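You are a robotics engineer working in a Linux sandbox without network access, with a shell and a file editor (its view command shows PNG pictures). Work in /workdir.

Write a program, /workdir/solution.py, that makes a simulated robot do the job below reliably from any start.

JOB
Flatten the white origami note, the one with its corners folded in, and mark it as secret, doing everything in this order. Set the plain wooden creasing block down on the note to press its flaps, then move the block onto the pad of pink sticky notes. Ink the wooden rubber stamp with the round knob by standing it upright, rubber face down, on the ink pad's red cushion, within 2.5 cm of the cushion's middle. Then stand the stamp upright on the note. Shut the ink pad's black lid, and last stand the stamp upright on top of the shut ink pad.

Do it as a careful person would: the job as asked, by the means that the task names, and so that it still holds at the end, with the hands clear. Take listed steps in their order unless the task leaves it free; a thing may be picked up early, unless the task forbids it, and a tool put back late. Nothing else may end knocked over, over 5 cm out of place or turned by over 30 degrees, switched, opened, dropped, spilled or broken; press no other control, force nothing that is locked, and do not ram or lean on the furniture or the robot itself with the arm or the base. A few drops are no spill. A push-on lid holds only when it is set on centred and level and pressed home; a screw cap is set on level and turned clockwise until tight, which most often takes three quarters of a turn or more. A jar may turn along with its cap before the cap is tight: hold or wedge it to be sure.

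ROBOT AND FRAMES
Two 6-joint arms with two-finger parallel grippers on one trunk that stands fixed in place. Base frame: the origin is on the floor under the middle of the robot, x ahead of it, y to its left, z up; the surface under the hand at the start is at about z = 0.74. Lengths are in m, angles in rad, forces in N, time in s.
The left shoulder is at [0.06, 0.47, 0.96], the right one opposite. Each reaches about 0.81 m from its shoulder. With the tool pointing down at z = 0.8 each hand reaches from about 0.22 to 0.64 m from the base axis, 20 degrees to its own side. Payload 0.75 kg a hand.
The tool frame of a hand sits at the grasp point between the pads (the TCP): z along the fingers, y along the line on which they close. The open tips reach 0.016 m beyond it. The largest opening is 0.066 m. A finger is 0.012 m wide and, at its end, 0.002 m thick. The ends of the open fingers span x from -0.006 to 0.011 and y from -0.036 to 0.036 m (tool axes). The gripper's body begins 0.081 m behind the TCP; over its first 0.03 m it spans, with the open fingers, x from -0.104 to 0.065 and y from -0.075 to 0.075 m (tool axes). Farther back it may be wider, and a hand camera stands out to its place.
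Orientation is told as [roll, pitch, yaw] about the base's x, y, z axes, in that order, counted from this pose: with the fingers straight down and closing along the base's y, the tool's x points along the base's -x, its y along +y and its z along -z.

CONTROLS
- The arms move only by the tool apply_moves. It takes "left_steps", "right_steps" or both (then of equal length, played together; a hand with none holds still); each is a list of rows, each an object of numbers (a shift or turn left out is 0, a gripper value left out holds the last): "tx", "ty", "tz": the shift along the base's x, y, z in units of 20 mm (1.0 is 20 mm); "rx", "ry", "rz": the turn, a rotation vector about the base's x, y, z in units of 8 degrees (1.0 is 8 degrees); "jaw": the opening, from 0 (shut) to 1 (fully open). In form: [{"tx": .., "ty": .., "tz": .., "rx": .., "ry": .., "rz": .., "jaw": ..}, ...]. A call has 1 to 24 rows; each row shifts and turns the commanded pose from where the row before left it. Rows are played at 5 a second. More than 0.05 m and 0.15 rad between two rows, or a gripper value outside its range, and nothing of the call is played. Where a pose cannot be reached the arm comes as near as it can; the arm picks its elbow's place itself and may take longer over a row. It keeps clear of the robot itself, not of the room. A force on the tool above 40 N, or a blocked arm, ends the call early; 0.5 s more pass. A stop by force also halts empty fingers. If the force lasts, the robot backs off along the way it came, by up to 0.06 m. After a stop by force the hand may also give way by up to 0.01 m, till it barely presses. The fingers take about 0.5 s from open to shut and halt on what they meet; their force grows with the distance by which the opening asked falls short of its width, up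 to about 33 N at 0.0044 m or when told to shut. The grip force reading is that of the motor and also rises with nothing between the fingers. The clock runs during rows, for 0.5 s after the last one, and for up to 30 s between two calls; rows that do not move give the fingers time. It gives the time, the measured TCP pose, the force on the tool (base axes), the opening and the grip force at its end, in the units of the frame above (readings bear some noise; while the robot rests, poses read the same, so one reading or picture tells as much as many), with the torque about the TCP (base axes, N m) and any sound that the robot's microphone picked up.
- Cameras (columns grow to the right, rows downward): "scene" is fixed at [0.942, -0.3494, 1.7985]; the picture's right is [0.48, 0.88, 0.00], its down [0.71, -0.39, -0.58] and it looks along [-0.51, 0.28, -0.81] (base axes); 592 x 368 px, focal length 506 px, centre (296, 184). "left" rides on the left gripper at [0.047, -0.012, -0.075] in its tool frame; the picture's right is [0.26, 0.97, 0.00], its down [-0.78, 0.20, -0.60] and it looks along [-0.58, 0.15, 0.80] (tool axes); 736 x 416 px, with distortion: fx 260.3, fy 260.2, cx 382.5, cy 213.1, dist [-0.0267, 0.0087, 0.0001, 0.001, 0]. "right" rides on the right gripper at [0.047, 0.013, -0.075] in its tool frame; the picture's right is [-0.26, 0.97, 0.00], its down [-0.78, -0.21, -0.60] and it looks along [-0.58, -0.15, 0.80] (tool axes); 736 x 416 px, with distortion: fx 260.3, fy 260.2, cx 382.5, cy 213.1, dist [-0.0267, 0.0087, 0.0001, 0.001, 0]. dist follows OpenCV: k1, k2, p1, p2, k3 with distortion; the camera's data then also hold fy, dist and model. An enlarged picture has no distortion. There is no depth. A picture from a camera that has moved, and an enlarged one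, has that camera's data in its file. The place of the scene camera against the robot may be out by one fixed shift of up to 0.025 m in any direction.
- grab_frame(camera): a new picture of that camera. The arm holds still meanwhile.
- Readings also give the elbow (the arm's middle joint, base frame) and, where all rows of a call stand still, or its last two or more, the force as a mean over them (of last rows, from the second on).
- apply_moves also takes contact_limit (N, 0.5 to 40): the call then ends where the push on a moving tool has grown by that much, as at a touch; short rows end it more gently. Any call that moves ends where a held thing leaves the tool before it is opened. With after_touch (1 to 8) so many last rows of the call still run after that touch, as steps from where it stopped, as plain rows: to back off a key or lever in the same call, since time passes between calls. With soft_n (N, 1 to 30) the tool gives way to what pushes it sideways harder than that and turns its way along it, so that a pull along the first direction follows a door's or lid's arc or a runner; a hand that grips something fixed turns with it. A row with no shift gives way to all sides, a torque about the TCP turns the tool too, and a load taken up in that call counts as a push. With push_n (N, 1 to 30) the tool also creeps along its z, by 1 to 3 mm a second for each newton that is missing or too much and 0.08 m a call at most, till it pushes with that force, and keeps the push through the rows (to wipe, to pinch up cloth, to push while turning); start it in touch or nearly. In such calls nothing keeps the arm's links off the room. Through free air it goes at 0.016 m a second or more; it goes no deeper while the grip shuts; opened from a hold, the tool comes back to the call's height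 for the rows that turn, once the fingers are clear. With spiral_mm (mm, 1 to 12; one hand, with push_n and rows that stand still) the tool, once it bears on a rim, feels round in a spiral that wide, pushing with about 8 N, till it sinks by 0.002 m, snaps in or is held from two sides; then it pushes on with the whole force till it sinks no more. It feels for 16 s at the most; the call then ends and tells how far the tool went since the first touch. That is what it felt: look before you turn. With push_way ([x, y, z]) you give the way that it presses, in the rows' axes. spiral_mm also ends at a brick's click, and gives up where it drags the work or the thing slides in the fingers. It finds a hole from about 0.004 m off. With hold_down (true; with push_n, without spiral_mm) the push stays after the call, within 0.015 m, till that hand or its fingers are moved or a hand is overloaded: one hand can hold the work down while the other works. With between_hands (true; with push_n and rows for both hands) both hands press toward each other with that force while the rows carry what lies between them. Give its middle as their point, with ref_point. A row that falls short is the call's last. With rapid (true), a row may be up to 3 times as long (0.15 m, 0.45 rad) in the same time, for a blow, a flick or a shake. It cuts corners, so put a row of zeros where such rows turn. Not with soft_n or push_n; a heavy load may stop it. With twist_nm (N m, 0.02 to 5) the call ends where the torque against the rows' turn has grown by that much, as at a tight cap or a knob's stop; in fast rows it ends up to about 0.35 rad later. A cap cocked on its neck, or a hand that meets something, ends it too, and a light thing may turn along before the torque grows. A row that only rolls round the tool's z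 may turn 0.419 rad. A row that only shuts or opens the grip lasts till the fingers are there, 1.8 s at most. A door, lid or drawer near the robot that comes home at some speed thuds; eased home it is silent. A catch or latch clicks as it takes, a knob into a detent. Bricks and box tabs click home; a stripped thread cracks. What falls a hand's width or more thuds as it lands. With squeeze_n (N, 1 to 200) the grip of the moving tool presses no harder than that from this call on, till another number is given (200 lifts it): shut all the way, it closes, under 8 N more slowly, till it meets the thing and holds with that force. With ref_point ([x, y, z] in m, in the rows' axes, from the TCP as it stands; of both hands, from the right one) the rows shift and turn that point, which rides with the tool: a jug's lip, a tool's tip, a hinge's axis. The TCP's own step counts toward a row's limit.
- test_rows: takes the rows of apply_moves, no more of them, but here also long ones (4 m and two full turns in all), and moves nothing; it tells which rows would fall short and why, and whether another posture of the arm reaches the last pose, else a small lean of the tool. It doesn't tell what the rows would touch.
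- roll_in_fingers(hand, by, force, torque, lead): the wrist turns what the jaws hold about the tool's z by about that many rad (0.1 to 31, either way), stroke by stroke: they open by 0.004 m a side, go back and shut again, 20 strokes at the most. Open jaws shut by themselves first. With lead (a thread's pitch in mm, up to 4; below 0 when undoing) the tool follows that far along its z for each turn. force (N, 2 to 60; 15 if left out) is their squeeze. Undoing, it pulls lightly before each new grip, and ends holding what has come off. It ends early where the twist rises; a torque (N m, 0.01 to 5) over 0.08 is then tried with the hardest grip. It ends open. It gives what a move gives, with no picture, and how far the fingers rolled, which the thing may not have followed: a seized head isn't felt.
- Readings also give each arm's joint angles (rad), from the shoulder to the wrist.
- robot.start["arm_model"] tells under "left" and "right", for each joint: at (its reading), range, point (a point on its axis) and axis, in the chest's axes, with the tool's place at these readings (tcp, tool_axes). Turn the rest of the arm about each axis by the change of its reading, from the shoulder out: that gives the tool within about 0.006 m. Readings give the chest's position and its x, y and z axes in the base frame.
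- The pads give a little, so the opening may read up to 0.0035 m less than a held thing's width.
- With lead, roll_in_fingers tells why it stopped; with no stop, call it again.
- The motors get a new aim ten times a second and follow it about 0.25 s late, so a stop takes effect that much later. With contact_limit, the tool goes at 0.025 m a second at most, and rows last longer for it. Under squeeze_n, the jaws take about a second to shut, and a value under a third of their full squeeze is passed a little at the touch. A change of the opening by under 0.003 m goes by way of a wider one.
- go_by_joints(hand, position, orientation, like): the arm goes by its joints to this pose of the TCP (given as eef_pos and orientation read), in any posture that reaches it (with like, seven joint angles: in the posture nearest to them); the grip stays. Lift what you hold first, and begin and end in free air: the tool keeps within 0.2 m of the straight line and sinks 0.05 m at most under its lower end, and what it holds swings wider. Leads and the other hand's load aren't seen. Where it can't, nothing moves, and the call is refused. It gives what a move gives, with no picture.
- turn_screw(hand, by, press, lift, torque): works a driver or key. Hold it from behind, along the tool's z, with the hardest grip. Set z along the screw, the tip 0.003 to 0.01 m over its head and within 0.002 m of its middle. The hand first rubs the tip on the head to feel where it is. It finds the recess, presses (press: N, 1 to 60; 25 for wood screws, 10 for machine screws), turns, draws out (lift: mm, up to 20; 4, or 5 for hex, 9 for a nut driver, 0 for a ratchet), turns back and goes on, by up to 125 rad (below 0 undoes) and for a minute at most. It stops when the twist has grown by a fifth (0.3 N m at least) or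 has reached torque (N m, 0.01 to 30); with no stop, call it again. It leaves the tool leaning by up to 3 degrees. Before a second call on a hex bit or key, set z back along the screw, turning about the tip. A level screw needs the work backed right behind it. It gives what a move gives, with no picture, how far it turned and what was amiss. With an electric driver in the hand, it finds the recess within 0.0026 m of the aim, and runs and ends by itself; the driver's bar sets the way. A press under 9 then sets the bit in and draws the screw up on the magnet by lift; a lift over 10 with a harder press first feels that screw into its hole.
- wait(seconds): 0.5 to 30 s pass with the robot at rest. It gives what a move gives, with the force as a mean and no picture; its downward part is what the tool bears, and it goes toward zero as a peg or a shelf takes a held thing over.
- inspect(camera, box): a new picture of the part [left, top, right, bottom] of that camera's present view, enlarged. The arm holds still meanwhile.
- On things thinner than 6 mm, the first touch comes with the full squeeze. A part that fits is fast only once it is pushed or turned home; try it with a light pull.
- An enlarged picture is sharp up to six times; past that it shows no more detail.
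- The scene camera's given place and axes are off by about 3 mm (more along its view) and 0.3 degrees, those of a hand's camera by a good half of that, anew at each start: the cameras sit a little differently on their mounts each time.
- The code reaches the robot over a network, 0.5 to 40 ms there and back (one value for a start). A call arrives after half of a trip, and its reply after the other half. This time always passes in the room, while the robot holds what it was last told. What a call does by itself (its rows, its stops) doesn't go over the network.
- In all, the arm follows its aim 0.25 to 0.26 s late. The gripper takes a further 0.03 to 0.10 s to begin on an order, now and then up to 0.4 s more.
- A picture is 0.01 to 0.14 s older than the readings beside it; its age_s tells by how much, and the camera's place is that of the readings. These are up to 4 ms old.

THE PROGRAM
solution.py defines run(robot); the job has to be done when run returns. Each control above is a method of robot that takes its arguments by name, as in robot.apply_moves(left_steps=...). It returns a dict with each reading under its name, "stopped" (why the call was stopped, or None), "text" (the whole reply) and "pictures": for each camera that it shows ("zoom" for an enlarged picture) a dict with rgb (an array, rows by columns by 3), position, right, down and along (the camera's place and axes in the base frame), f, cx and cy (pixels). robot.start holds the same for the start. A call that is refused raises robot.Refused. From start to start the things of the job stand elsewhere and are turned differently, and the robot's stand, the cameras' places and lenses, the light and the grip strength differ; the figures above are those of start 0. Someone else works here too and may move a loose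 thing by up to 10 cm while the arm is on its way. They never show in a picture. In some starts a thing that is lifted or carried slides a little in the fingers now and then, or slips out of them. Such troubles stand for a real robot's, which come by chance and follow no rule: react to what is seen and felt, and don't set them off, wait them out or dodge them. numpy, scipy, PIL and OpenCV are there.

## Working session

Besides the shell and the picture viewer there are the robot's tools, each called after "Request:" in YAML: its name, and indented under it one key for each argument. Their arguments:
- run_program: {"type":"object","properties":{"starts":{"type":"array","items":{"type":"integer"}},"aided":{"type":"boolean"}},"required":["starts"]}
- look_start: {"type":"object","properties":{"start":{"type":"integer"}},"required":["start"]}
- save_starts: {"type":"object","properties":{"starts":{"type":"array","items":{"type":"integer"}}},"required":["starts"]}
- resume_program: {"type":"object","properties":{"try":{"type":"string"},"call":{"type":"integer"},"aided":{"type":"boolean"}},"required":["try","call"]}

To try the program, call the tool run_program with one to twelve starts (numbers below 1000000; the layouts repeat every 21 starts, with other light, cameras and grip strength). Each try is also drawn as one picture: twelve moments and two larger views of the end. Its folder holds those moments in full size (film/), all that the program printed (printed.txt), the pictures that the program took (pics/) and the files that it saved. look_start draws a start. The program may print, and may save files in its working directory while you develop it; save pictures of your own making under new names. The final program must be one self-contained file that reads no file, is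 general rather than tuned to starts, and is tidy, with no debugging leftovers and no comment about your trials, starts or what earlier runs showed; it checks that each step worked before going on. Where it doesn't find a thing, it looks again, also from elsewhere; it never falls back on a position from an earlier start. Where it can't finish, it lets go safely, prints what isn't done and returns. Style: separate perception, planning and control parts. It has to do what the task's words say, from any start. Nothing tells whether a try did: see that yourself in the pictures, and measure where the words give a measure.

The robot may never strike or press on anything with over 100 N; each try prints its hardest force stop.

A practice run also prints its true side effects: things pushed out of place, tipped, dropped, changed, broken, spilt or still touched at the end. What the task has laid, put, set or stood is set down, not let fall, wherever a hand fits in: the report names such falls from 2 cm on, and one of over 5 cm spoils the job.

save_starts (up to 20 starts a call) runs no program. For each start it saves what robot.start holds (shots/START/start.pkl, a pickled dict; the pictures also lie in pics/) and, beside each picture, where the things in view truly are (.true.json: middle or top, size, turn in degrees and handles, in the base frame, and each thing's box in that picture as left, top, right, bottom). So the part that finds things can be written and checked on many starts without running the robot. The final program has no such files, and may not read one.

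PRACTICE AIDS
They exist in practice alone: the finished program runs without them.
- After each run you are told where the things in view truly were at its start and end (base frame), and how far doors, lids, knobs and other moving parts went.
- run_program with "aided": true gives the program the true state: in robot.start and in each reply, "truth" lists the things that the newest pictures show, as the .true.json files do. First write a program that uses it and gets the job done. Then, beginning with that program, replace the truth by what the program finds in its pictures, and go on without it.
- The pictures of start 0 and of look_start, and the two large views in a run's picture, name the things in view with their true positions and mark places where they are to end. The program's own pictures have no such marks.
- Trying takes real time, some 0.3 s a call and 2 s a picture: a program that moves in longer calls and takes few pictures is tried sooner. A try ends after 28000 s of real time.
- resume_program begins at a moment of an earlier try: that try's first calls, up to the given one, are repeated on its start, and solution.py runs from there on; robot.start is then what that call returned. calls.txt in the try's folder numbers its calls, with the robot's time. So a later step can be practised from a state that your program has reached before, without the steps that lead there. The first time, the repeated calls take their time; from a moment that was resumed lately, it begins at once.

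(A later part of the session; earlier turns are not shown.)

```bash
cd /workdir; cat src/e_job.py
```

```text
# ======================================================================================
# The job
# ======================================================================================

ATTEMPTS = 8
HELD_OPENING = {STAMP: (0.018, 0.034), BLOCK: (0.017, 0.039)}
SQUEEZE = {STAMP: 200, BLOCK: 12}  # N; the block tapers, so a hard grip would force it out of the fingers
PAPER_GAP = {BLOCK: 0.002, STAMP: -0.002}  # at which things are let go: the note slides from under a hand that presses
DAB_DEPTHS = np.arange(0.016, 0.06, 0.006)  # by which the soft, lagging arm aims below the paper in a quick dab
MOST_DRIFT = 0.03  # by which dabbing may shift the note
PLACING_TOLERANCE = {NOTE: 0.045, STICKY: 0.022, PAD: 0.019}


@dataclass
class Load:
    """A thing in a hand, with the tool's pose in its frame and the pose that it was taken from."""
    arm: Arm
    name: str
    grasp: np.ndarray
    origin: np.ndarray


class Job:
    def __init__(self, robot):
        self.world, self.rig = World(), Rig(robot)
        self.arms = self.rig.arms
        self.eyes, self.planner = Eyes(self.rig, self.world), Planner(self.world, self.arms)
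        eye = self.rig.shoot("scene").view.eye
        self.parking = {side: self.planner.parking(side, eye) for side in self.arms}
        self.load, self.note_drift, self.plans_tried = None, np.zeros(3), []
        self.block_has_fallen = False

    def steps(self):
        return [("find the things on the desk", self.survey),
                ("set the block on the note", partial(self.put, BLOCK, NOTE)),
                ("move the block on to the sticky notes", partial(self.put, BLOCK, STICKY)),
                ("ink the stamp", partial(self.put, STAMP, PAD)),
                ("stand the stamp on the note", self.mark_note),
                ("shut the ink pad", self.shut_lid),
                ("stand the stamp on the shut ink pad", partial(self.put, STAMP, PAD, inked=True)),
                ("check that all has stayed in place", self.check_result)]

    def persist(self, step):
        """Carry out a step, starting it afresh after each setback."""
        self.plans_tried = []
        for _ in range(ATTEMPTS):
            try:
                self.free_hands()
                return step()
            except Setback as setback:
                print(f"Trying again, as {setback}.")
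        raise Impossible("too many attempts went wrong")

    # Steps

    def survey(self):
        """Find the things, and from them the errors of the arms' joints and of the scene camera."""
        self.park()
        self.world.poses.clear()
        scene = self.rig.shoot("scene")
        proofs = [proof for name in THINGS if (proof := self.eyes.seek(scene, name, upright=True))]
        if len(proofs) < 2:
            raise Setback("the scene camera shows too few of the things")
        middle = np.mean([pose[:3, 3] for pose in self.world.poses.values()], axis=0)
        shots = []
        for side, arm in self.arms.items():
            for tool in self.planner.lookouts(side, middle):
                self.travel(arm, tool)
                shots.append(self.rig.shoot(side))
        agreement = self.rig.calibration.fit([scene] + proofs + shots, self.world)
        if min(agreement.values()) < 0.55:
            raise Setback("the cameras do not agree on where the things are")
        self.park()
        self.eyes.cross_check([scene] + shots + [self.rig.shoot(side) for side in self.arms])
        for name in THINGS:
            if name not in self.world.poses:
                self.find(name)

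    def put(self, name, target, inked=False):
        """Set a thing down on a target and let go. An inked stamp is left on the desk on its way only if it must be."""
        for _ in range(6):
            if self.plans_tried:
                self.park()
            for thing in self.eyes.review():
                if thing in (name, target):
                    self.find(thing)
            plan = self.planner.transfer(name, target, inked, self.eyes.bare_desk, self.plans_tried[1:])
            self.plans_tried.append(plan)
            arm = self.arms[plan.side]
            self.pick(arm, name, plan.grasp)
            was_overturned = overturned(name, self.load.origin)
            self.set_down(self.bring(target, plan.stopover))
            self.rig.call("wait", seconds=1)
            self.find(name, arm)
            if plan.stopover is None and (was_overturned or not overturned(name, self.world.poses[name])):
                self.find(target, arm)
                if self.rests_on(name, target):
                    return
        raise Setback(f"the {name} does not rest on the {target}")

    def mark_note(self):
        self.put(STAMP, NOTE, inked=True)
        if self.world.note_colour != "inked" and norm(self.note_drift) < MOST_DRIFT:
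            self.put(STAMP, PAD)
            self.put(STAMP, NOTE, inked=True)
        if self.world.note_colour != "inked":
            print("Not done: the stamp stands on the note, but no ink shows on the paper.")

    def shut_lid(self):
        self.eyes.review()
        self.eyes.read_lid()
        side = self.push_lid() if self.world.lid_angle > 0 else None
        if not self.eyes.read_lid(side):
            self.park()
            if not self.eyes.read_lid():
                self.find(PAD)
        if self.world.lid_angle > 0:
            raise Setback("the lid is still open")

    def push_lid(self):
        """Push the lid over from behind till it bears the fingers; gives the side of the arm that did it."""
        side, stroke = self.planner.lid_stroke()
        arm, expected = self.arms[side], self.world.poses[PAD]
        self.travel(arm, at_height(stroke[0], TRAVEL_HEIGHT))
        self.find(PAD, arm)
        if differ(self.world.poses[PAD], expected, 0.012, 8 * DEG):
            raise Setback(f"the {PAD} has moved")
        stroke = self.world.poses[PAD] @ inv(expected) @ stroke
        arm.set_opening(0.002, rows=2)
        arm.reach(at_height(stroke[0], TRAVEL_HEIGHT), tolerance=0.004)
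        arm.reach(stroke[0], STEADY, tolerance=0.004)
        arm.follow(arm.chain.solve(stroke[1:-1]), GENTLE)
        arm.lower_till_borne(stroke[-1])
        self.world.lid_angle = 0.0
        self.free_hands()
        return side

    def check_result(self):
        self.park()
        for name, target in ((BLOCK, STICKY), (STAMP, PAD)):
            self.find(name)
            self.find(target)
            if not self.rests_on(name, target):
                self.put(name, target, inked=name == STAMP)
        if lean(self.world.poses[BLOCK]) > 25 * DEG:
            print("Not done: the block has tipped over and could not be set upright again.")

    def rests_on(self, name, target):
        pose = self.world.poses[name]
        centred = gap(pose, self.world.poses[target]) < PLACING_TOLERANCE[target]
        return centred and (name == BLOCK or lean(pose) < 10 * DEG)

    # Looking

    def find(self, name, arm=None):
        """Locate a thing; of a block that has fallen, a hand nearby also checks which face is up."""
        if not self.eyes.locate(name, arm and arm.side):
            self.look_around(name)
        elif name == BLOCK and self.block_has_fallen and arm:
            self.eyes.read_block_side(arm.side)

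    def look_around(self, name):
        """Locate a thing with the arms out of the way, or else with them over the desk."""
        self.park()
        if self.eyes.locate(name):
            return
        last_place = self.world.poses[name][:3, 3] if name in self.world.poses else work_grid(0.1, DESK_Z).mean((0, 1))
        for side in self.arms:
            for tool in self.planner.lookouts(side, last_place):
                self.travel(self.arms[side], tool)
                if self.eyes.locate(name, side):
                    return
        raise Impossible(f"no camera shows the {name}")

    # Moving and handling

    def travel(self, arm, tool):
        self.park(but=arm)
        route = self.planner.route(arm.side, tool, self.load and self.load.name)
        arm.follow(route, STEADY if self.load else BRISK)

    def park(self, but=None):
        for side, arm in self.arms.items():
            if arm is not but and differ(arm.tool, self.parking[side], 0.05, 20 * DEG):
                arm.follow(self.planner.route(side, self.parking[side]), BRISK)

    def pick(self, arm, name, grasp):
        """Come down on a thing, looking at it on the way, grip it and lift it."""
        expected, hold = self.world.poses[name], squared(name, grasp)
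        self.travel(arm, at_height(expected @ grasp @ shift(0, 0, -0.03), TRAVEL_HEIGHT))
        for rise in (0.035, 0):
            self.find(name, arm)
            if differ(self.world.poses[name], expected, 0.025, 25 * DEG):
                raise Setback(f"the {name} has moved")
            tool = self.world.poses[name] @ grasp
            if gap(arm.tool, tool) > 0.05:
                self.travel(arm, at_height(tool, TRAVEL_HEIGHT))
            if not rise:
                arm.set_opening(clear_opening(name, expected) if np.allclose(hold, grasp) else FULL_OPENING, rows=1)
                arm.reach(shift(0, 0, max(arm.tool[Z, 3] - tool[Z, 3], 0.03)) @ tool, tolerance=0.006)
            arm.reach(shift(0, 0, rise) @ tool, STEADY if rise else GENTLE, tolerance=0.005)
        self.eyes.confirm(self.eyes.view(arm.side), name, NEAR_HAND)
        origin = self.world.poses[name]
        if differ(origin @ grasp, tool, 0.015, 25 * DEG):
            raise Setback(f"the {name} has moved")
        arm.reach(origin @ grasp)
        arm.set_opening(min(HELD_OPENING[name][1], arm.opening - 0.008), rows=3)
        self.load = Load(arm, name, hold, origin @ grasp @ inv(hold))
        arm.grip_rising()
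        lifted = hover_over(name, origin, grasp)
        arm.move(at_height(lifted, KNOB_HEIGHT + CARRY_HEIGHT) if name == STAMP else lifted)

    def check_grip(self):
        narrowest, widest = HELD_OPENING[self.load.name]
        if not narrowest < self.load.arm.opening < widest:
            raise Setback(f"the {self.load.name} is not held properly")

    def inspect_load(self):
        load = self.load
        self.check_grip()
        load.grasp = self.eyes.in_hand(load.arm.side, load.name, load.arm.tool, load.grasp)
        self.world.poses[load.name] = load.arm.tool @ inv(load.grasp)

    def bring(self, target, stopover):
        """Carry the load till it hangs over its goal, whatever has shifted meanwhile; gives that goal."""
        load, side = self.load, self.load.arm.side
        self.inspect_load()
        for _ in range(5):
            if stopover is None:
                goals = goals_on(self.world, load.name, target)
            else:
                goals = stopover[None], np.zeros(1)
            goal = self.planner.goal(side, load.name, load.grasp, goals)
            if goal is None:
                raise Setback(f"this grip does not reach the {target}")
            aim, expected = hover_over(load.name, goal, load.grasp), self.world.poses[target]
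            self.travel(load.arm, aim)
            self.inspect_load()
            if stopover is None:
                if not self.eyes.locate(target, side) and self.eyes.glimpse(target, side) < -0.25:
                    raise Setback(f"the {target} cannot be seen")
                goal = self.world.poses[target] @ inv(expected) @ goal
            if not differ(hover_over(load.name, goal, load.grasp), aim, 0.01, 8 * DEG):
                return goal
        raise Setback(f"the {load.name} does not come to rest over the {target}")

    def set_down(self, goal):
        load = self.load
        load.arm.reach(hover_over(load.name, goal, load.grasp), tolerance=0.005)
        if load.name == STAMP and self.world.support(goal[:3, 3])[0] == NOTE:
            goal = self.imprint(goal)
        self.release(goal)
        self.free_hands()

    def imprint(self, goal):
        """Dab the stamp on the note, a little deeper each time, till the ink shows; gives the pose to leave it in."""
        load = self.load
        for depth in DAB_DEPTHS:
            if self.world.note_colour == "inked" or norm(self.note_drift) > MOST_DRIFT:
                break
            before, tool = self.world.settled(NOTE), goal @ load.grasp
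            load.arm.reach(shift(0, 0, 0.012) @ tool, tolerance=0.004)
            load.arm.dab(shift(0, 0, -depth) @ tool, shift(0, 0, 0.02) @ tool)
            self.inspect_load()
            self.eyes.locate(NOTE, load.arm.side)
            after = self.world.settled(NOTE)
            if gap(after, before) > 0.04:
                raise Setback(f"the {NOTE} has moved")
            self.note_drift += after[:3, 3] - before[:3, 3]
            goal = after @ inv(before) @ goal
        return goal

    def release(self, pose):
        """Lower the load to a resting pose and let go of it."""
        load, opening = self.load, clear_opening(self.load.name, pose)
        if self.world.support(pose[:3, 3])[0] == NOTE:
            load.arm.let_go_at(shift(0, 0, PAPER_GAP[load.name]) @ pose @ load.grasp, opening)
        else:
            load.arm.lower_till_borne(pose @ load.grasp)
            load.arm.set_opening(opening)
        self.world.poses[load.name], self.load = pose, None
        if on_its_side(load.name, pose):
            load.arm.move(load.arm.tool @ shift(0, 0, -0.04))

    def below_hand(self):
        """The pose in which the load comes to rest straight below the hand."""
        self.world.poses[self.load.name] = self.load.arm.tool @ inv(self.load.grasp)
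        return self.world.settled(self.load.name)

    def put_back(self):
        """Return the load to where it was taken from; if that has failed before, set it down where it is."""
        load = self.load
        pose, load.origin = self.below_hand() if load.origin is None else load.origin, None
        if gap(load.arm.tool, pose @ load.grasp) > 0.02:
            self.travel(load.arm, hover_over(load.name, pose, load.grasp))
        self.release(pose)

    def free_hands(self):
        """Put back what is still held, open the hands and raise them clear of the things."""
        if self.load and self.load.arm.opening > 0.008:
            self.put_back()
        for arm in self.arms.values():
            if arm.tool[Z, 3] < DESK_Z + TRAVEL_HEIGHT - 0.02:
                arm.follow(arm.chain.solve(np.linspace(arm.tool, at_height(arm.tool, TRAVEL_HEIGHT), 4)), STEADY)
        lost = self.load
        if lost:
            self.world.poses[lost.name], self.load = self.below_hand(), None
        for arm in self.arms.values():
            if arm.opening < FULL_OPENING - 0.004:
                arm.set_opening(FULL_OPENING, rows=2)
        if lost:
            self.block_has_fallen |= lost.name == BLOCK
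            self.find(lost.name, lost.arm)


def run(robot):
    job = Job(robot)
    remaining = job.steps()
    try:
        while remaining:
            job.persist(remaining[0][1])
            remaining.pop(0)
    except Impossible as reason:
        print(f"Stopped, as {reason}. Not done: {'; '.join(title for title, _ in remaining)}.")
    try:
        job.persist(job.park)
    except Impossible:
        print("Not done: move the hands clear.")
```

```bash
cd /workdir; cat src/d_control.py
```

```text
# ======================================================================================
# Control
# ======================================================================================

ROW_UNITS = np.repeat([0.02, 8 * DEG], 3)
LONGEST_SHIFT, LONGEST_TURN, MOST_ROWS = 0.045, 0.14, 24
BRISK, STEADY, GENTLE = 0.035, 0.02, 0.008  # metres a row
STILL = {"tz": 0.0}


class Arm:
    """Moves one arm to true poses, making up for the sag and the friction of its soft joints."""
    # Each joint trails its command: by a sag, and by its friction in the way it last turned. Both grow with load.
    SAG_PER_LEVER = np.array([0, -46, -24, 0, 0, 0]) / 1000
    FRICTION, FRICTION_PER_LEVER = np.array([[2.3, 8, 5.5, 2, 2.3, 2.8], [0, 21, 0, 0, 0, 0]]) / 1000

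    def __init__(self, rig, side):
        self.rig, self.side, self.chain = rig, side, rig.calibration.chains[side]
        self.slack = np.zeros(6)  # where each joint's command stands within its friction band, from -1 to 1

    @property
    def offsets(self):
        return self.rig.calibration.offsets[self.side]

    @property
    def reading(self):
        return self.chain.posture(self.rig.readings[f"{self.side}_joint angles"])

    @property
    def posture(self):
        return self.reading + self.offsets

    @property
    def tool(self):
        return self.chain.tool(self.posture)

    @property
    def opening(self):
        return max(self.rig.readings[f"{self.side}_opening"], 0.0)

    def follow(self, postures, pace):
        self._play(self._rows_through(postures, pace))

    def move(self, tool, pace=GENTLE):
        self.follow(self.chain.solve(tool), pace)

    def reach(self, tool, pace=GENTLE, tolerance=0.003):
        """Go straight to a pose nearby and correct what is left over."""
        for _ in range(4):
            if not differ(self.tool, tool, tolerance, 1.5 * DEG):
                break
            self.move(tool, pace)
            if norm(self.tool[:3, 3] - tool[:3, 3]) > 0.014:
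                raise Setback(f"the {self.side} hand falls short of where it should go")

    def lower_till_borne(self, tool, step=0.003):
        """Come down on a pose in small steps till the hand no longer follows, then take the pressure off."""
        self.reach(shift(0, 0, 3 * step) @ tool)
        self.move(shift(0, 0, -2 * step) @ self.tool, step / 2)
        surplus = 0.0
        for _ in range(10):
            height = self.tool[Z, 3]
            self.move(shift(0, 0, -step) @ self.tool)
            sunk = height - self.tool[Z, 3]
            surplus = surplus + step - sunk if sunk < 0.75 * step else 0.0
            if sunk < 0.5 * step and surplus > (0.004 if height < tool[Z, 3] + step else 0.007):
                return self._play(self._rows(np.eye(4), shift(0, 0, surplus)))
        raise Setback(f"nothing bears the {self.side} hand")

    def dab(self, tool, back):
        """Dip toward a pose and rise to another in one quick stroke."""
        dip = self.chain.solve(tool)
        legs = self._rows_through(dip, STEADY), self._rows_through(self.chain.solve(back), STEADY, start=dip)
        self._play([{key: sum(row[key] for row in rows) for key in rows[0]} for rows in legs], rapid=True)

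    def set_opening(self, opening, rows=5):
        self._play(self._jaw_rows(opening, rows) + [STILL])

    def grip_rising(self, squeeze):
        """Shut the jaws while the hand begins to rise, so that they do not wedge the thing downward."""
        rows = self._rows_through(self.chain.solve(shift(0, 0, 0.006) @ self.tool), 0.0025)
        self._play([{**row, "jaw": 0.0} for row in rows], squeeze_n=squeeze)

    def let_go_at(self, tool, opening):
        """Come down on a pose and open the jaws on arriving, so that the hand never bears on what lies there."""
        self.reach(shift(0, 0, 0.01) @ tool)
        self._play(self._rows_through(self.chain.solve(tool), GENTLE) + self._jaw_rows(opening, 4))

    def _rows_through(self, postures, pace, start=None):
        """Rows that lead through postures, starting and ending softly."""
        path = np.vstack([self.posture if start is None else start, postures]) - self.offsets
        tools = self.chain.tool(path)
        efforts = [max(norm(b[:3, 3] - a[:3, 3]) / pace, max(norm(turn_between(a, b)), abs(swing).max()) / (4 * pace))
                   for a, b, swing in zip(tools, tools[1:], np.diff(path, axis=0))]
        progress = np.append(0, np.cumsum(efforts))
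        count = int(np.ceil(progress[-1])) + 1
        speeds = np.minimum(np.minimum(np.arange(count), np.arange(count)[::-1]) + 1, 2)
        marks = np.append(0, np.cumsum(speeds)) / speeds.sum() * progress[-1]
        path = np.column_stack([np.interp(marks, progress, joint) for joint in path.T])
        slacks, turning = [self.slack], np.ptp(path, axis=0) > 0.0015
        for swing in np.diff(path, axis=0):
            slacks.append(np.clip(slacks[-1] + turning * swing / 0.0007, -1, 1))
        self.slack = slacks[-1]
        commands = self._commands(path, np.array(slacks))
        return [row for a, b in zip(commands, commands[1:]) for row in self._rows(a, b)]

    def _commands(self, readings, slacks):
        """The tool poses to command so that the joints come to these readings."""
        _, fore, tool = self.chain.links(readings)
        outward = turn(Z, readings[:, 0])[:, :3, X]
        elbow = ((fore[:, :3, 3] - self.chain.shoulder) * outward).sum(1)
        hand = ((self.chain.wrist(tool) + 0.4 * self.chain.hand * tool[:, :3, Z]) * outward).sum(1)
        levers = np.zeros_like(readings)
        levers[:, 1], levers[:, 2] = hand + 0.3 * elbow, hand - elbow
        friction = self.FRICTION + self.FRICTION_PER_LEVER * levers
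        return self.chain.tool(readings + self.SAG_PER_LEVER * levers + friction * slacks)

    @staticmethod
    def _rows(start, end):
        move = np.append(end[:3, 3] - start[:3, 3], turn_between(start, end))
        count = int(max(norm(move[:3]) / LONGEST_SHIFT, norm(move[3:]) / LONGEST_TURN)) + 1
        return [dict(zip(("tx", "ty", "tz", "rx", "ry", "rz"), map(float, move / count / ROW_UNITS)))] * count

    def _jaw_rows(self, opening, count):
        widths = np.linspace(self.opening, opening, count + 1)[1:]
        return [{"jaw": float(min(width / FULL_OPENING, 1))} for width in widths]

    def _play(self, rows, **options):
        for start in range(0, len(rows), MOST_ROWS):
            reply = self.rig.call("apply_moves", **{f"{self.side}_steps": rows[start:start + MOST_ROWS]}, **options)
            if reply["stopped"]:
                self.slack = -np.sign(self.SAG_PER_LEVER)  # a stop drops the command's lead, so the arm sags
                raise Setback(f"a move was {reply['stopped'].partition(';')[0]}")


class Rig:
    """The robot: its latest readings, its arms and its cameras."""

    def __init__(self, robot):
        self.robot, self.readings = robot, dict(robot.start)
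        chest = np.array(robot.start["chest position"])
        chains = {side: Chain(robot.start["arm_model"][side], chest) for side in ("left", "right")}
        self.calibration = Calibration(chains)
        self.arms = {side: Arm(self, side) for side in chains}

    def call(self, control, **arguments):
        try:
            reply = getattr(self.robot, control)(**arguments)
        except self.robot.Refused as refusal:
            raise Setback(f"{control} was refused: {refusal}") from refusal
        self.readings.update(reply)
        return reply

    def shoot(self, camera, part=None):
        """A new picture from a camera, or an enlarged one of a part of its view."""
        if part is None:
            picture = self.call("grab_frame", camera=camera)["pictures"][camera]
        else:
            picture = self.call("inspect", camera=camera, box=[int(edge) for edge in part])["pictures"]["zoom"]
        view = View.from_picture(picture, [])
        return Shot(camera, view, view.pose, {side: arm.reading for side, arm in self.arms.items()},
                    {side: arm.opening for side, arm in self.arms.items()})
```

```bash
cd /workdir; cat src/c_planning.py
```

```text
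# ======================================================================================
# Planning
# ======================================================================================

BARRED = 100.0  # cost of what cannot be done
STOPOVER, STAIN = 4.0, 36.0  # costs of leaving a thing on the desk on its way, and of the stamp's ink touching the desk
AMPLE = 0.04  # clearance beyond which nothing is gained
CARRY_HEIGHT = 0.04  # of a carried thing's underside over the desk
TRAVEL_HEIGHT = 0.12  # of an empty hand's grasp point over the desk
TIP_GAP = 0.007  # between the fingertips and the surface under a grasped block
HEADINGS = np.arange(0, 360, 15)


@lru_cache(maxsize=None)
def hand_points(opening_mm):
    return np.vstack([solid.skin(0.012) for solid in fingers(opening_mm)]
                     + [solid.skin(0.022) for solid in HAND_BODY + [HAND_CAMERA]])


@lru_cache(maxsize=None)
def thing_points(name):
    return np.vstack([solid.skin(0.012) for solid in solids_of(SHAPES[name], np.eye(4))])


def clearance(points, solids):
    """For each row of points, the least distance to any of the solids."""
    least = np.full(points.shape[:-1], AMPLE)
    lowest, highest = points.min((0, 1)), points.max((0, 1))
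    for solid in solids:
        low, high = solid.corners.min(0) - AMPLE, solid.corners.max(0) + AMPLE
        if (low < highest).all() and (high > lowest).all():
            near = ((points > low) & (points < high)).all(-1)
            least[near] = np.minimum(least[near], solid.distance(points[near]))
    return least.min(-1)


def crowding(room):
    return 8 * ramp(room, 0.03, 0.002) ** 3 + BARRED * ramp(room, 0.002, 0)


def strain(arm, tools):
    """Cost of holding each tool pose; it grows toward full stretch, the joints' ends and a straight wrist."""
    postures = arm.chain.solve(tools) - arm.offsets
    stretch = norm(arm.chain.wrist(tools), axis=-1) / (arm.chain.upper + arm.chain.fore)
    room = np.minimum(postures - arm.chain.limits[:, 0], arm.chain.limits[:, 1] - postures).min(-1)
    forearm_roll, bend, wrist_roll = np.moveaxis(abs(postures[..., 3:]), -1, 0)
    return (2 * ramp(stretch, 0.88, 0.97) ** 2 + 30 * ramp(stretch, 0.94, 0.99) ** 2
            + 3 * ramp(room, 0.2, 0.02) ** 2 + 4 * ramp(bend, 0.6, 0.2) ** 2
            + 0.2 * forearm_roll ** 2 + 0.06 * wrist_roll ** 2
            + BARRED * ((stretch > 0.99) | (room < 0.02) | (bend < 0.2) | (forearm_roll > 2.3)))


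def attitudes(headings, tilts, leans=(0,)):
    """Tool orientations by heading, tilt about the closing line and lean of that line (in degrees), with these."""
    heading, tilt, sideways = (grid.ravel() * DEG for grid in np.meshgrid(headings, tilts, leans))
    return turn(Z, heading) @ turn(X, sideways) @ turn(Y, -tilt) @ TOOL_DOWN, heading, tilt, sideways


def underside(name, pose):
    return carry(pose, thing_points(name))[:, Z].min()


def clear_opening(name, pose):
    """The opening with which the fingers come down on a thing and leave it."""
    return 0.038 if on_its_side(name, pose) else {BLOCK: 0.05, STAMP: 0.056}[name]


def grip_base(pose):
    """The frame, in the block's own, on which the fingers come down: along two parallel faces if it is on its side."""
    if on_its_side(BLOCK, pose):
        return shift(0, 0.0035, 0.012) @ turn(X, -np.sign(pose[Z, Y]) * np.pi / 2) @ shift(0, 0, -TIP_GAP)
    return inv(nearest_rest(BLOCK, pose)) if overturned(BLOCK, pose) else np.eye(4)


def grasps_of(name, pose):
    """Tool poses in a thing's frame by which it can be taken, and their costs."""
    if name == STAMP:
        lying = lean(pose) > 45 * DEG
        turns, _, tilt, sideways = attitudes(HEADINGS, range(-90, 91, 10) if lying else range(0, 61, 10), (-12, 0, 12))
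        grasps = shift(0, 0, KNOB_HEIGHT) @ turns @ shift(-0.003, 0, -0.005 if lying else 0.002)
        return grasps, tilt ** 2 + 10 * sideways ** 2
    if on_its_side(name, pose):
        offsets = (-0.024, 0, 0.024)
        turns, heading, tilt, sideways = attitudes((0, 180), range(-40, 41, 20))
    else:
        offsets = (-0.029, -0.016, 0, 0.016, 0.029)
        turns, heading, tilt, sideways = attitudes((-30, 0, 30, 150, 180, 210), range(-40, 41, 10), (-10, 0, 10))
    turns = turns @ shift(0, 0, -TIP_REACH / 2)
    tips = np.vstack([finger.corners for finger in fingers(round(clear_opening(name, pose) * 1000))])
    turns[:, Z, 3] += TIP_GAP - 0.017 * abs(sideways) - spread_over(turns, tips)[..., Z].min(1)
    costs = 1.5 * tilt ** 2 + 14 * abs(sideways) + 24 * abs(np.sin(heading))
    return (np.vstack([grip_base(pose) @ shift(along, 0, 0) @ turns for along in offsets]),
            np.concatenate([costs + 80 * abs(along) for along in offsets]))


def squared(name, grasps):
    """Grasps as they are once the jaws are shut: these turn a block that they meet askew."""
    pads = grasps @ shift(0, 0, TIP_REACH / 2)
    skew = np.arcsin(pads[..., X, Y]) * np.sign(pads[..., Y, Y]) if name == BLOCK else 0
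    pads[..., :3] = turn(Z, skew) @ pads[..., :3]
    return pads @ shift(0, 0, -TIP_REACH / 2)


def goals_at(rest, places, place_costs, misfit=0.0):
    """A way of resting, taken to each place and heading; `misfit` is the cost of lying across a place's x."""
    poses = np.array(places)[:, None] @ turn(Z, HEADINGS * DEG) @ rest
    costs = np.array(place_costs)[:, None] + misfit * np.sin(HEADINGS * DEG) ** 2
    return poses.reshape(-1, 4, 4), costs.ravel()


def goals_on(world, name, target):
    """Poses in which a thing may be left on a target, and their costs."""
    if target == NOTE and name == BLOCK:
        spots, misfit = [(0, 0.004, 0)], 16.0  # where the tips of the flaps meet
    elif target == NOTE:
        spots, misfit = [(0, -0.002, 0), (0, -0.012, 0.7), (0, -0.022, 2)], 0.0
    elif target == PAD and world.lid_angle > 0:
        spots, misfit = [(0, -0.004, 0), (-0.013, -0.004, 2), (0.013, -0.004, 2), (0, -0.011, 1.5)], 1.0
    else:
        spots, misfit = [(0, 0, 0), (-0.012, 0, 2), (0.012, 0, 2), (0, -0.01, 2), (0, 0.01, 2)], 0.3 * (target == PAD)
    base = world.poses[target]
    top = world.support(base[:3, 3])[1] - base[Z, 3]
    rest = nearest_rest(name, world.poses[name]) if overturned(name, world.poses[name]) else np.eye(4)
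    poses, costs = goals_at(rest, [base @ shift(x, y, top) for x, y, _ in spots], np.array(spots)[:, 2], misfit)
    return poses, costs + (snag_risk(inv(base) @ poses) if (name, target) == (STAMP, NOTE) else 0)


def ways_to_leave(name, pose, inked):
    """How a thing may be left on the desk, and at what cost. An overturned block comes upright by way of its end."""
    if overturned(name, pose):
        return [(rest, 0) for rest in resting_poses(name, True) if not overturned(name, rest)]
    upright = [(np.eye(4), STOPOVER + STAIN * inked)]
    return upright + [(nearest_rest(name, pose), STOPOVER)] if lean(pose) > 45 * DEG else upright


def snag_risk(poses):
    """Cost of the stamp's poses on the note: a flap that its foot barely covers may spring up over it."""
    foot = spread_over(poses, thing_points(STAMP))
    overlaps = [np.minimum(side * foot[..., X] - FLAP_TIP, foot[..., Y]).max(1) for side in (-1, 1)]
    return 3 * ramp(np.abs(overlaps), 0.018, 0.004).sum(0)


def hover_over(name, pose, grasp):
    """The tool's pose while it holds a thing at carrying height over a resting pose."""
    return shift(0, 0, max(0.025, DESK_Z + CARRY_HEIGHT - underside(name, pose))) @ pose @ grasp


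def at_height(tool, height):
    """A tool pose raised, if need be, to a height over the desk."""
    return shift(0, 0, max(0, DESK_Z + height - tool[Z, 3])) @ tool


@dataclass
class Transfer:
    """One pick and place. `stopover` is where the thing is left if one grasp cannot take it to the target."""
    side: str
    grasp: np.ndarray
    cost: float
    stopover: np.ndarray = None


class Planner:
    """Chooses arms, grasps, goals and routes. Of an arm it reads chain, offsets, posture, tool and opening."""

    def __init__(self, world, arms):
        self.world, self.arms = world, arms

    def hold_costs(self, side, name, poses, grasps):
        """Cost of coming down on a thing and holding it, for each of its poses (all on one level) and each grasp."""
        tools = (poses[:, None] @ grasps).reshape(-1, 4, 4)
        keys = (tools.reshape(-1, 16) @ np.sqrt(np.arange(2, 18))).round(7)
        _, first, back = np.unique(keys, return_index=True, return_inverse=True)
        tools, floor = tools[first], underside(name, poses[0])
        solids = [solid for solid in self.world.solids(without=(name, NOTE))
                  if solid.corners[:, Z].max() > floor + 0.003]
        hand = hand_points(round(clear_opening(name, poses[0]) * 1000))
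        costs = strain(self.arms[side], tools)
        in_reach = np.flatnonzero(costs < BARRED)
        for start in range(0, len(in_reach), 300):
            chosen = in_reach[start:start + 300]
            points = spread_over(tools[chosen], hand)
            room = np.minimum(clearance(points, solids), clearance(points + [0, 0, 0.035], solids))
            room = np.minimum(room, points[:, hand[:, Z] < -0.05, Z].min(1) - DESK_Z)
            costs[chosen] += crowding(room) + BARRED * (points[..., Z].min(1) < floor - 0.002)
        return costs[back].reshape(len(poses), len(grasps))

    def leave_costs(self, side, name, goals, grasps):
        """Cost of leaving a thing at each goal from each grasp."""
        poses, costs = goals
        lifted = spread_over(poses, thing_points(name)) + [0, 0, 0.025]
        costs = costs + crowding(clearance(lifted, self.world.solids(without=(name, NOTE))))
        return self.hold_costs(side, name, poses, grasps) + costs[:, None]

    def stopovers(self, name, inked, bare_desk, count=10):
        """Goals on free parts of the desk that both arms reach well."""
        spots = work_grid(0.02, DESK_Z).reshape(-1, 3)
        room = np.min([solid.distance(spots + [0, 0, height]) for solid in self.world.solids(without=(name,))
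                       for height in (0, 0.07)], axis=0)
        farthest = np.max([norm((spots - arm.chain.shoulder)[:, :2], axis=1) for arm in self.arms.values()], axis=0)
        costs = (4 * ramp(room, 0.09, 0.05) ** 2 + BARRED * (room < 0.05) + 3 * (1 - bare_desk(spots))
                 + 2 * norm(spots - self.world.poses[name][:3, 3], axis=1))
        ranks, chosen = costs + 3 * ramp(farthest, 0.55, 0.75), []
        for _ in range(count):
            chosen.append(ranks.argmin())
            ranks[norm(spots - spots[chosen[-1]], axis=1) < 0.05] = np.inf
        places = [shift(*spot) for spot in spots[chosen]]
        goals = [goals_at(rest, places, costs[chosen] + cost)
                 for rest, cost in ways_to_leave(name, self.world.poses[name], inked)]
        return tuple(np.concatenate(part) for part in zip(*goals))

    def transfer(self, name, target, inked, bare_desk, failed):
        """The next pick and place that brings a thing to a target, if possible unlike those that have failed."""
        pose = self.world.poses[name]
        grasps, grasp_costs = grasps_of(name, pose)
        holds, goals = squared(name, grasps), goals_on(self.world, name, target)
        take = {side: self.hold_costs(side, name, pose[None], grasps)[0] + grasp_costs for side in self.arms}
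        for plan in failed:
            take[plan.side] += 2 * ramp(abs(grasps - plan.grasp).max((1, 2)), 0.6, 0)
        leave = {side: self.leave_costs(side, name, goals, holds).min(0) for side in self.arms}
        plans = [Transfer(side, grasps[costs.argmin()], costs.min() + overturned(name, pose) * 0.7 * BARRED)
                 for side in self.arms for costs in [take[side] + leave[side]]]
        if min(plan.cost for plan in plans) > 2 + min(cost for _, cost in ways_to_leave(name, pose, inked)):
            stops, stop_costs = self.stopovers(name, inked, bare_desk)
            at_stop = {side: self.leave_costs(side, name, (stops, stop_costs), holds) for side in self.arms}
            if overturned(name, pose):
                regrasps, regrasp_costs = grasps_of(name, stops[0])
                onward = [self.hold_costs(side, name, stops, regrasps) + regrasp_costs for side in self.arms]
            else:
                onward = [at_stop[side] - stop_costs[:, None] + grasp_costs + leave[side] for side in self.arms]
            for side in self.arms:
                costs = take[side] + at_stop[side] + np.min(onward, axis=(0, 2))[:, None]
                stop, grasp = np.unravel_index(costs.argmin(), costs.shape)
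                plans.append(Transfer(side, grasps[grasp], costs.min(), stops[stop]))
        best = min(plans, key=lambda plan: plan.cost)
        if best.cost >= BARRED:
            raise Setback(f"no hand can take the {name} to the {target}")
        return best

    def goal(self, side, name, grasp, goals):
        """The best of the goals for a thing that is already held; None if none is within reach."""
        costs = self.leave_costs(side, name, goals, grasp[None])[:, 0]
        costs += [1.5 * norm(turn_between(self.world.poses[name], pose)) ** 0.5 for pose in goals[0]]
        return goals[0][costs.argmin()] if costs.min() < BARRED else None

    def route(self, side, end, load=None):
        """Postures that take a hand, and the thing named by `load`, to a pose: up, across or around, and down."""
        arm, start = self.arms[side], self.arms[side].tool
        solids = self.world.solids(without=(load, NOTE))
        for other in self.arms.values():
            solids += other.chain.solids(other.posture, other.opening) if other is not arm else []
        points = hand_points(round(arm.opening * 1000))
        if load:
            points = np.vstack([points, carry(inv(start) @ self.world.poses[load], thing_points(load))])
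        lowest = min(start[Z, 3], end[Z, 3]) - DESK_Z
        if load:
            lowest = max(lowest, start[Z, 3] - underside(load, self.world.poses[load]) + CARRY_HEIGHT - 0.005)
        elif gap(start, end) > 0.04:
            lowest = max(lowest, TRAVEL_HEIGHT)
        detours = [np.zeros(3)] + [radius * turn(Z, angle)[:3, X] for radius in (0.06, 0.12)
                                   for angle in np.arange(8) * np.pi / 4]
        options = sorted((((30 if load else 6) * rise + 8 * norm(detour), rise, detour)
                          for rise in (0, 0.02, 0.04, 0.07, 0.11, 0.16, 0.21) for detour in detours),
                         key=lambda option: option[0])
        best_cost, best = np.inf, None
        for cost, rise, detour in options:
            if cost >= best_cost - 0.3:
                break
            tools = self._path(arm, start, end, lowest + rise, detour)
            swept, postures, strains = spread_over(tools, points), arm.chain.solve(tools), strain(arm, tools)
            risks = crowding(np.minimum(clearance(swept, solids), swept[..., Z].min(1) - DESK_Z) - 0.006)
            leeway = ramp(np.minimum(*(norm(swept - ends, axis=2).max(1) for ends in swept[[0, -1]])), 0.06, 0.03)
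            cost += (np.max(risks - leeway * risks[[0, -1]].max()).clip(0) + strains.max() - strains[[0, -1]].max()
                     + BARRED * (abs(np.diff(postures, axis=0)).max() > 0.8))
            if cost < best_cost:
                best_cost, best = cost, postures
        if best_cost >= BARRED:
            raise Setback(f"the {side} hand has no clear way")
        return best

    @staticmethod
    def _path(arm, start, end, height, detour):
        """Tool poses along a path; across, the tool turns as it does when the joints turn evenly."""
        up, over = at_height(start, height), at_height(end, height)
        share = np.linspace(0, 1, 21)[:, None]
        across = arm.chain.tool(np.linspace(arm.chain.solve(up), arm.chain.solve(over), len(share)))
        across[:, :3, 3] = (1 - share) * up[:3, 3] + share * over[:3, 3] + np.sin(np.pi * share) * detour
        return np.vstack([np.linspace(start, up, 5)[:-1], across, np.linspace(over, end, 5)[1:]])

    def lid_stroke(self):
        """The arm, and the poses of its shut fingers, that push the lid from behind along its arc till it is shut."""
        pad, opened = self.world.poses[PAD], self.world.lid_angle
        lid, others = [LID.moved(pad @ lid_pose(opened))], self.world.solids(without=(PAD, NOTE))
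        outward = (pad @ lid_pose(opened))[:3, Z]
        turns, _, tilts, _ = attitudes(HEADINGS, range(0, 51, 10))
        best = BARRED, None, None
        for (side, arm), along, run_up in product(self.arms.items(), (0, -0.03, 0.03), (0.022, 0.035, 0.05, 0.065)):
            arc = (pad @ lid_pose(np.linspace(opened, 0, 9)) @ shift(along, -0.022, LID_TOP))[:, :3, 3]
            tips = np.vstack([arc[0] + run_up * outward, arc])
            for attitude, tilt in zip(turns, tilts):
                tools = np.tile(attitude, (len(tips), 1, 1))
                tools[:, :3, 3] = tips - TIP_REACH * attitude[:3, Z] + [0, 0, 0.006 * np.sin(tilt)]
                hooking = max(attitude[:3, Z] @ pad[:3, Y], 0)
                cost = (strain(arm, tools).max() + tilt ** 2 + 6 * hooking ** 2 + 40 * abs(along) + 10 * run_up
                        + 0.5 * (attitude[:3, Y] @ pad[:3, Y]) ** 2)
                if cost < best[0]:
                    points = spread_over(tools, hand_points(0))
                    cost += (crowding(clearance(points, others).min()) + crowding(2 * clearance(points[:1], lid)[0])
                             + BARRED * (points[..., Z].min() < DESK_Z + 0.005))
                    best = min(best, (cost, side, tools), key=lambda option: option[0])
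        if best[1] is None:
            raise Setback("no hand can get behind the lid")
        return best[1:]

    def above_shoulder_line(self, side, heading, distance, height, facing=None, tilt=0.0):
        """A tool pose at a heading and distance from an arm's shoulder, its camera facing outward or a point."""
        x, y, _ = self.arms[side].chain.shoulder
        place = shift(x, y, DESK_Z + height) @ turn(Z, heading) @ shift(distance, 0, 0)
        if facing is not None:
            ahead, left, _ = carry(inv(place), facing)
            place = place @ turn(Z, np.clip(np.arctan2(left, ahead), -2, 2))
        return place @ turn(Y, -tilt) @ TOOL_DOWN

    def parking(self, side, eye):
        """A pose on the arm's own side in which it hides least of the desk from the scene camera."""
        arm, spots = self.arms[side], work_grid(0.03, DESK_Z).reshape(-1, 3)
        weights = np.exp(-(norm(spots - spots.mean(0), axis=1) / 0.3) ** 2)

        def hidden(tool):
            solids = arm.chain.solids(arm.chain.solve(tool), FULL_OPENING)
            return weights @ np.any([solid.grown(0.02).hides(eye, spots) for solid in solids], axis=0)

        outward = np.sign(arm.chain.shoulder[Y])
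        tools = [self.above_shoulder_line(side, outward * angle * DEG, 0.29, 0.26) for angle in (-10, 5, 20, 35)]
        return tools[np.argmin([hidden(tool) + 1.5 * rank for rank, tool in enumerate(tools)])]

    def lookouts(self, side, point):
        """Poses, above everything on the desk, from which a hand's camera sees a point from different sides."""
        x, y, _ = point - self.arms[side].chain.shoulder
        heading, inward = np.arctan2(y, x), -np.sign(self.arms[side].chain.shoulder[Y])
        return [self.above_shoulder_line(side, heading + inward * aside * DEG, distance, 0.23, point, tilt * DEG)
                for aside, distance, tilt in ((-25, 0.5, 0), (20, 0.46, -10), (0, 0.36, 0))]
```

```bash
cd /workdir; sed -i 's/arm.grip_rising()/arm.grip_rising(SQUEEZE[name])/' src/e_job.py; ./build.sh final; ls tries 2>/dev/null | tail -5; ls; ls */ | head -0; d=$(ls -d */030_start117 2>/dev/null); echo $d; cat $d/printed.txt; cat dev/x_fell.py; cat dev/x_drop.py
```

```text
1907 solution.py
build.sh
dev
pics
runs
shots
solution.py
src
start0
runs/030_start117
Trying again, as this grip does not reach the sticky notes.
Trying again, as apply_moves was refused: row 1 steps farther than a row can; nothing moved.
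_steps=Job.steps
def _st2(s):
    s.block_has_fallen=True
    return _steps(s)[:3]
Job.steps=_st2
_tr=Job.travel;_dr={}
def _travel(s,arm,tool):
    if s.load and 'done' not in _dr:
        rng=_dr.setdefault('rng',np.random.default_rng(int(abs(s.rig.robot.start['left_eef_pos'][0])*1e4)))
        k=_dr.setdefault('k',int(rng.choice([2,3,3,4,4,5])));seen=_dr.setdefault('seen',[])
        if not any(l is s.load for l in seen): seen.append(s.load)
        if len(seen)==k:
            _dr['done']=1;route=s.planner.route(arm.side,tool,s.load.name);n=int(rng.integers(8,22))
            arm.follow(route[:n],STEADY)
            P=s.world.poses[s.load.name]=arm.tool@inv(s.load.grasp);m=shift(*arm.tool[:3,3])
            ax=[P[:3,0],-P[:3,0]] if s.load.name==BLOCK else [turn(Z,a)[:3,0] for a in rng.uniform(0,6.3,3)]
            c=[m@twist(np.r_[0,0,.005,a*(1.0 if s.load.name==BLOCK else .6)])@inv(m)@arm.tool for a in ax]
            arm.move(min(c,key=lambda t:strain(arm,t)),STEADY);arm._play([{'jaw':1.0},STILL,STILL,STILL]);arm.move(shift(0,0,.04)@arm.tool,STEADY);arm._play([{'jaw':0.0},STILL,STILL])
            s.rig.shoot(arm.side);s.rig.shoot('scene');t=_T.get(s.load.name,{})
            raise Setback(f"TEST DROP {k} {t.get('centre')} tilt {t.get('tilt')}")
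    _tr(s,arm,tool)
Job.travel=_travel
```

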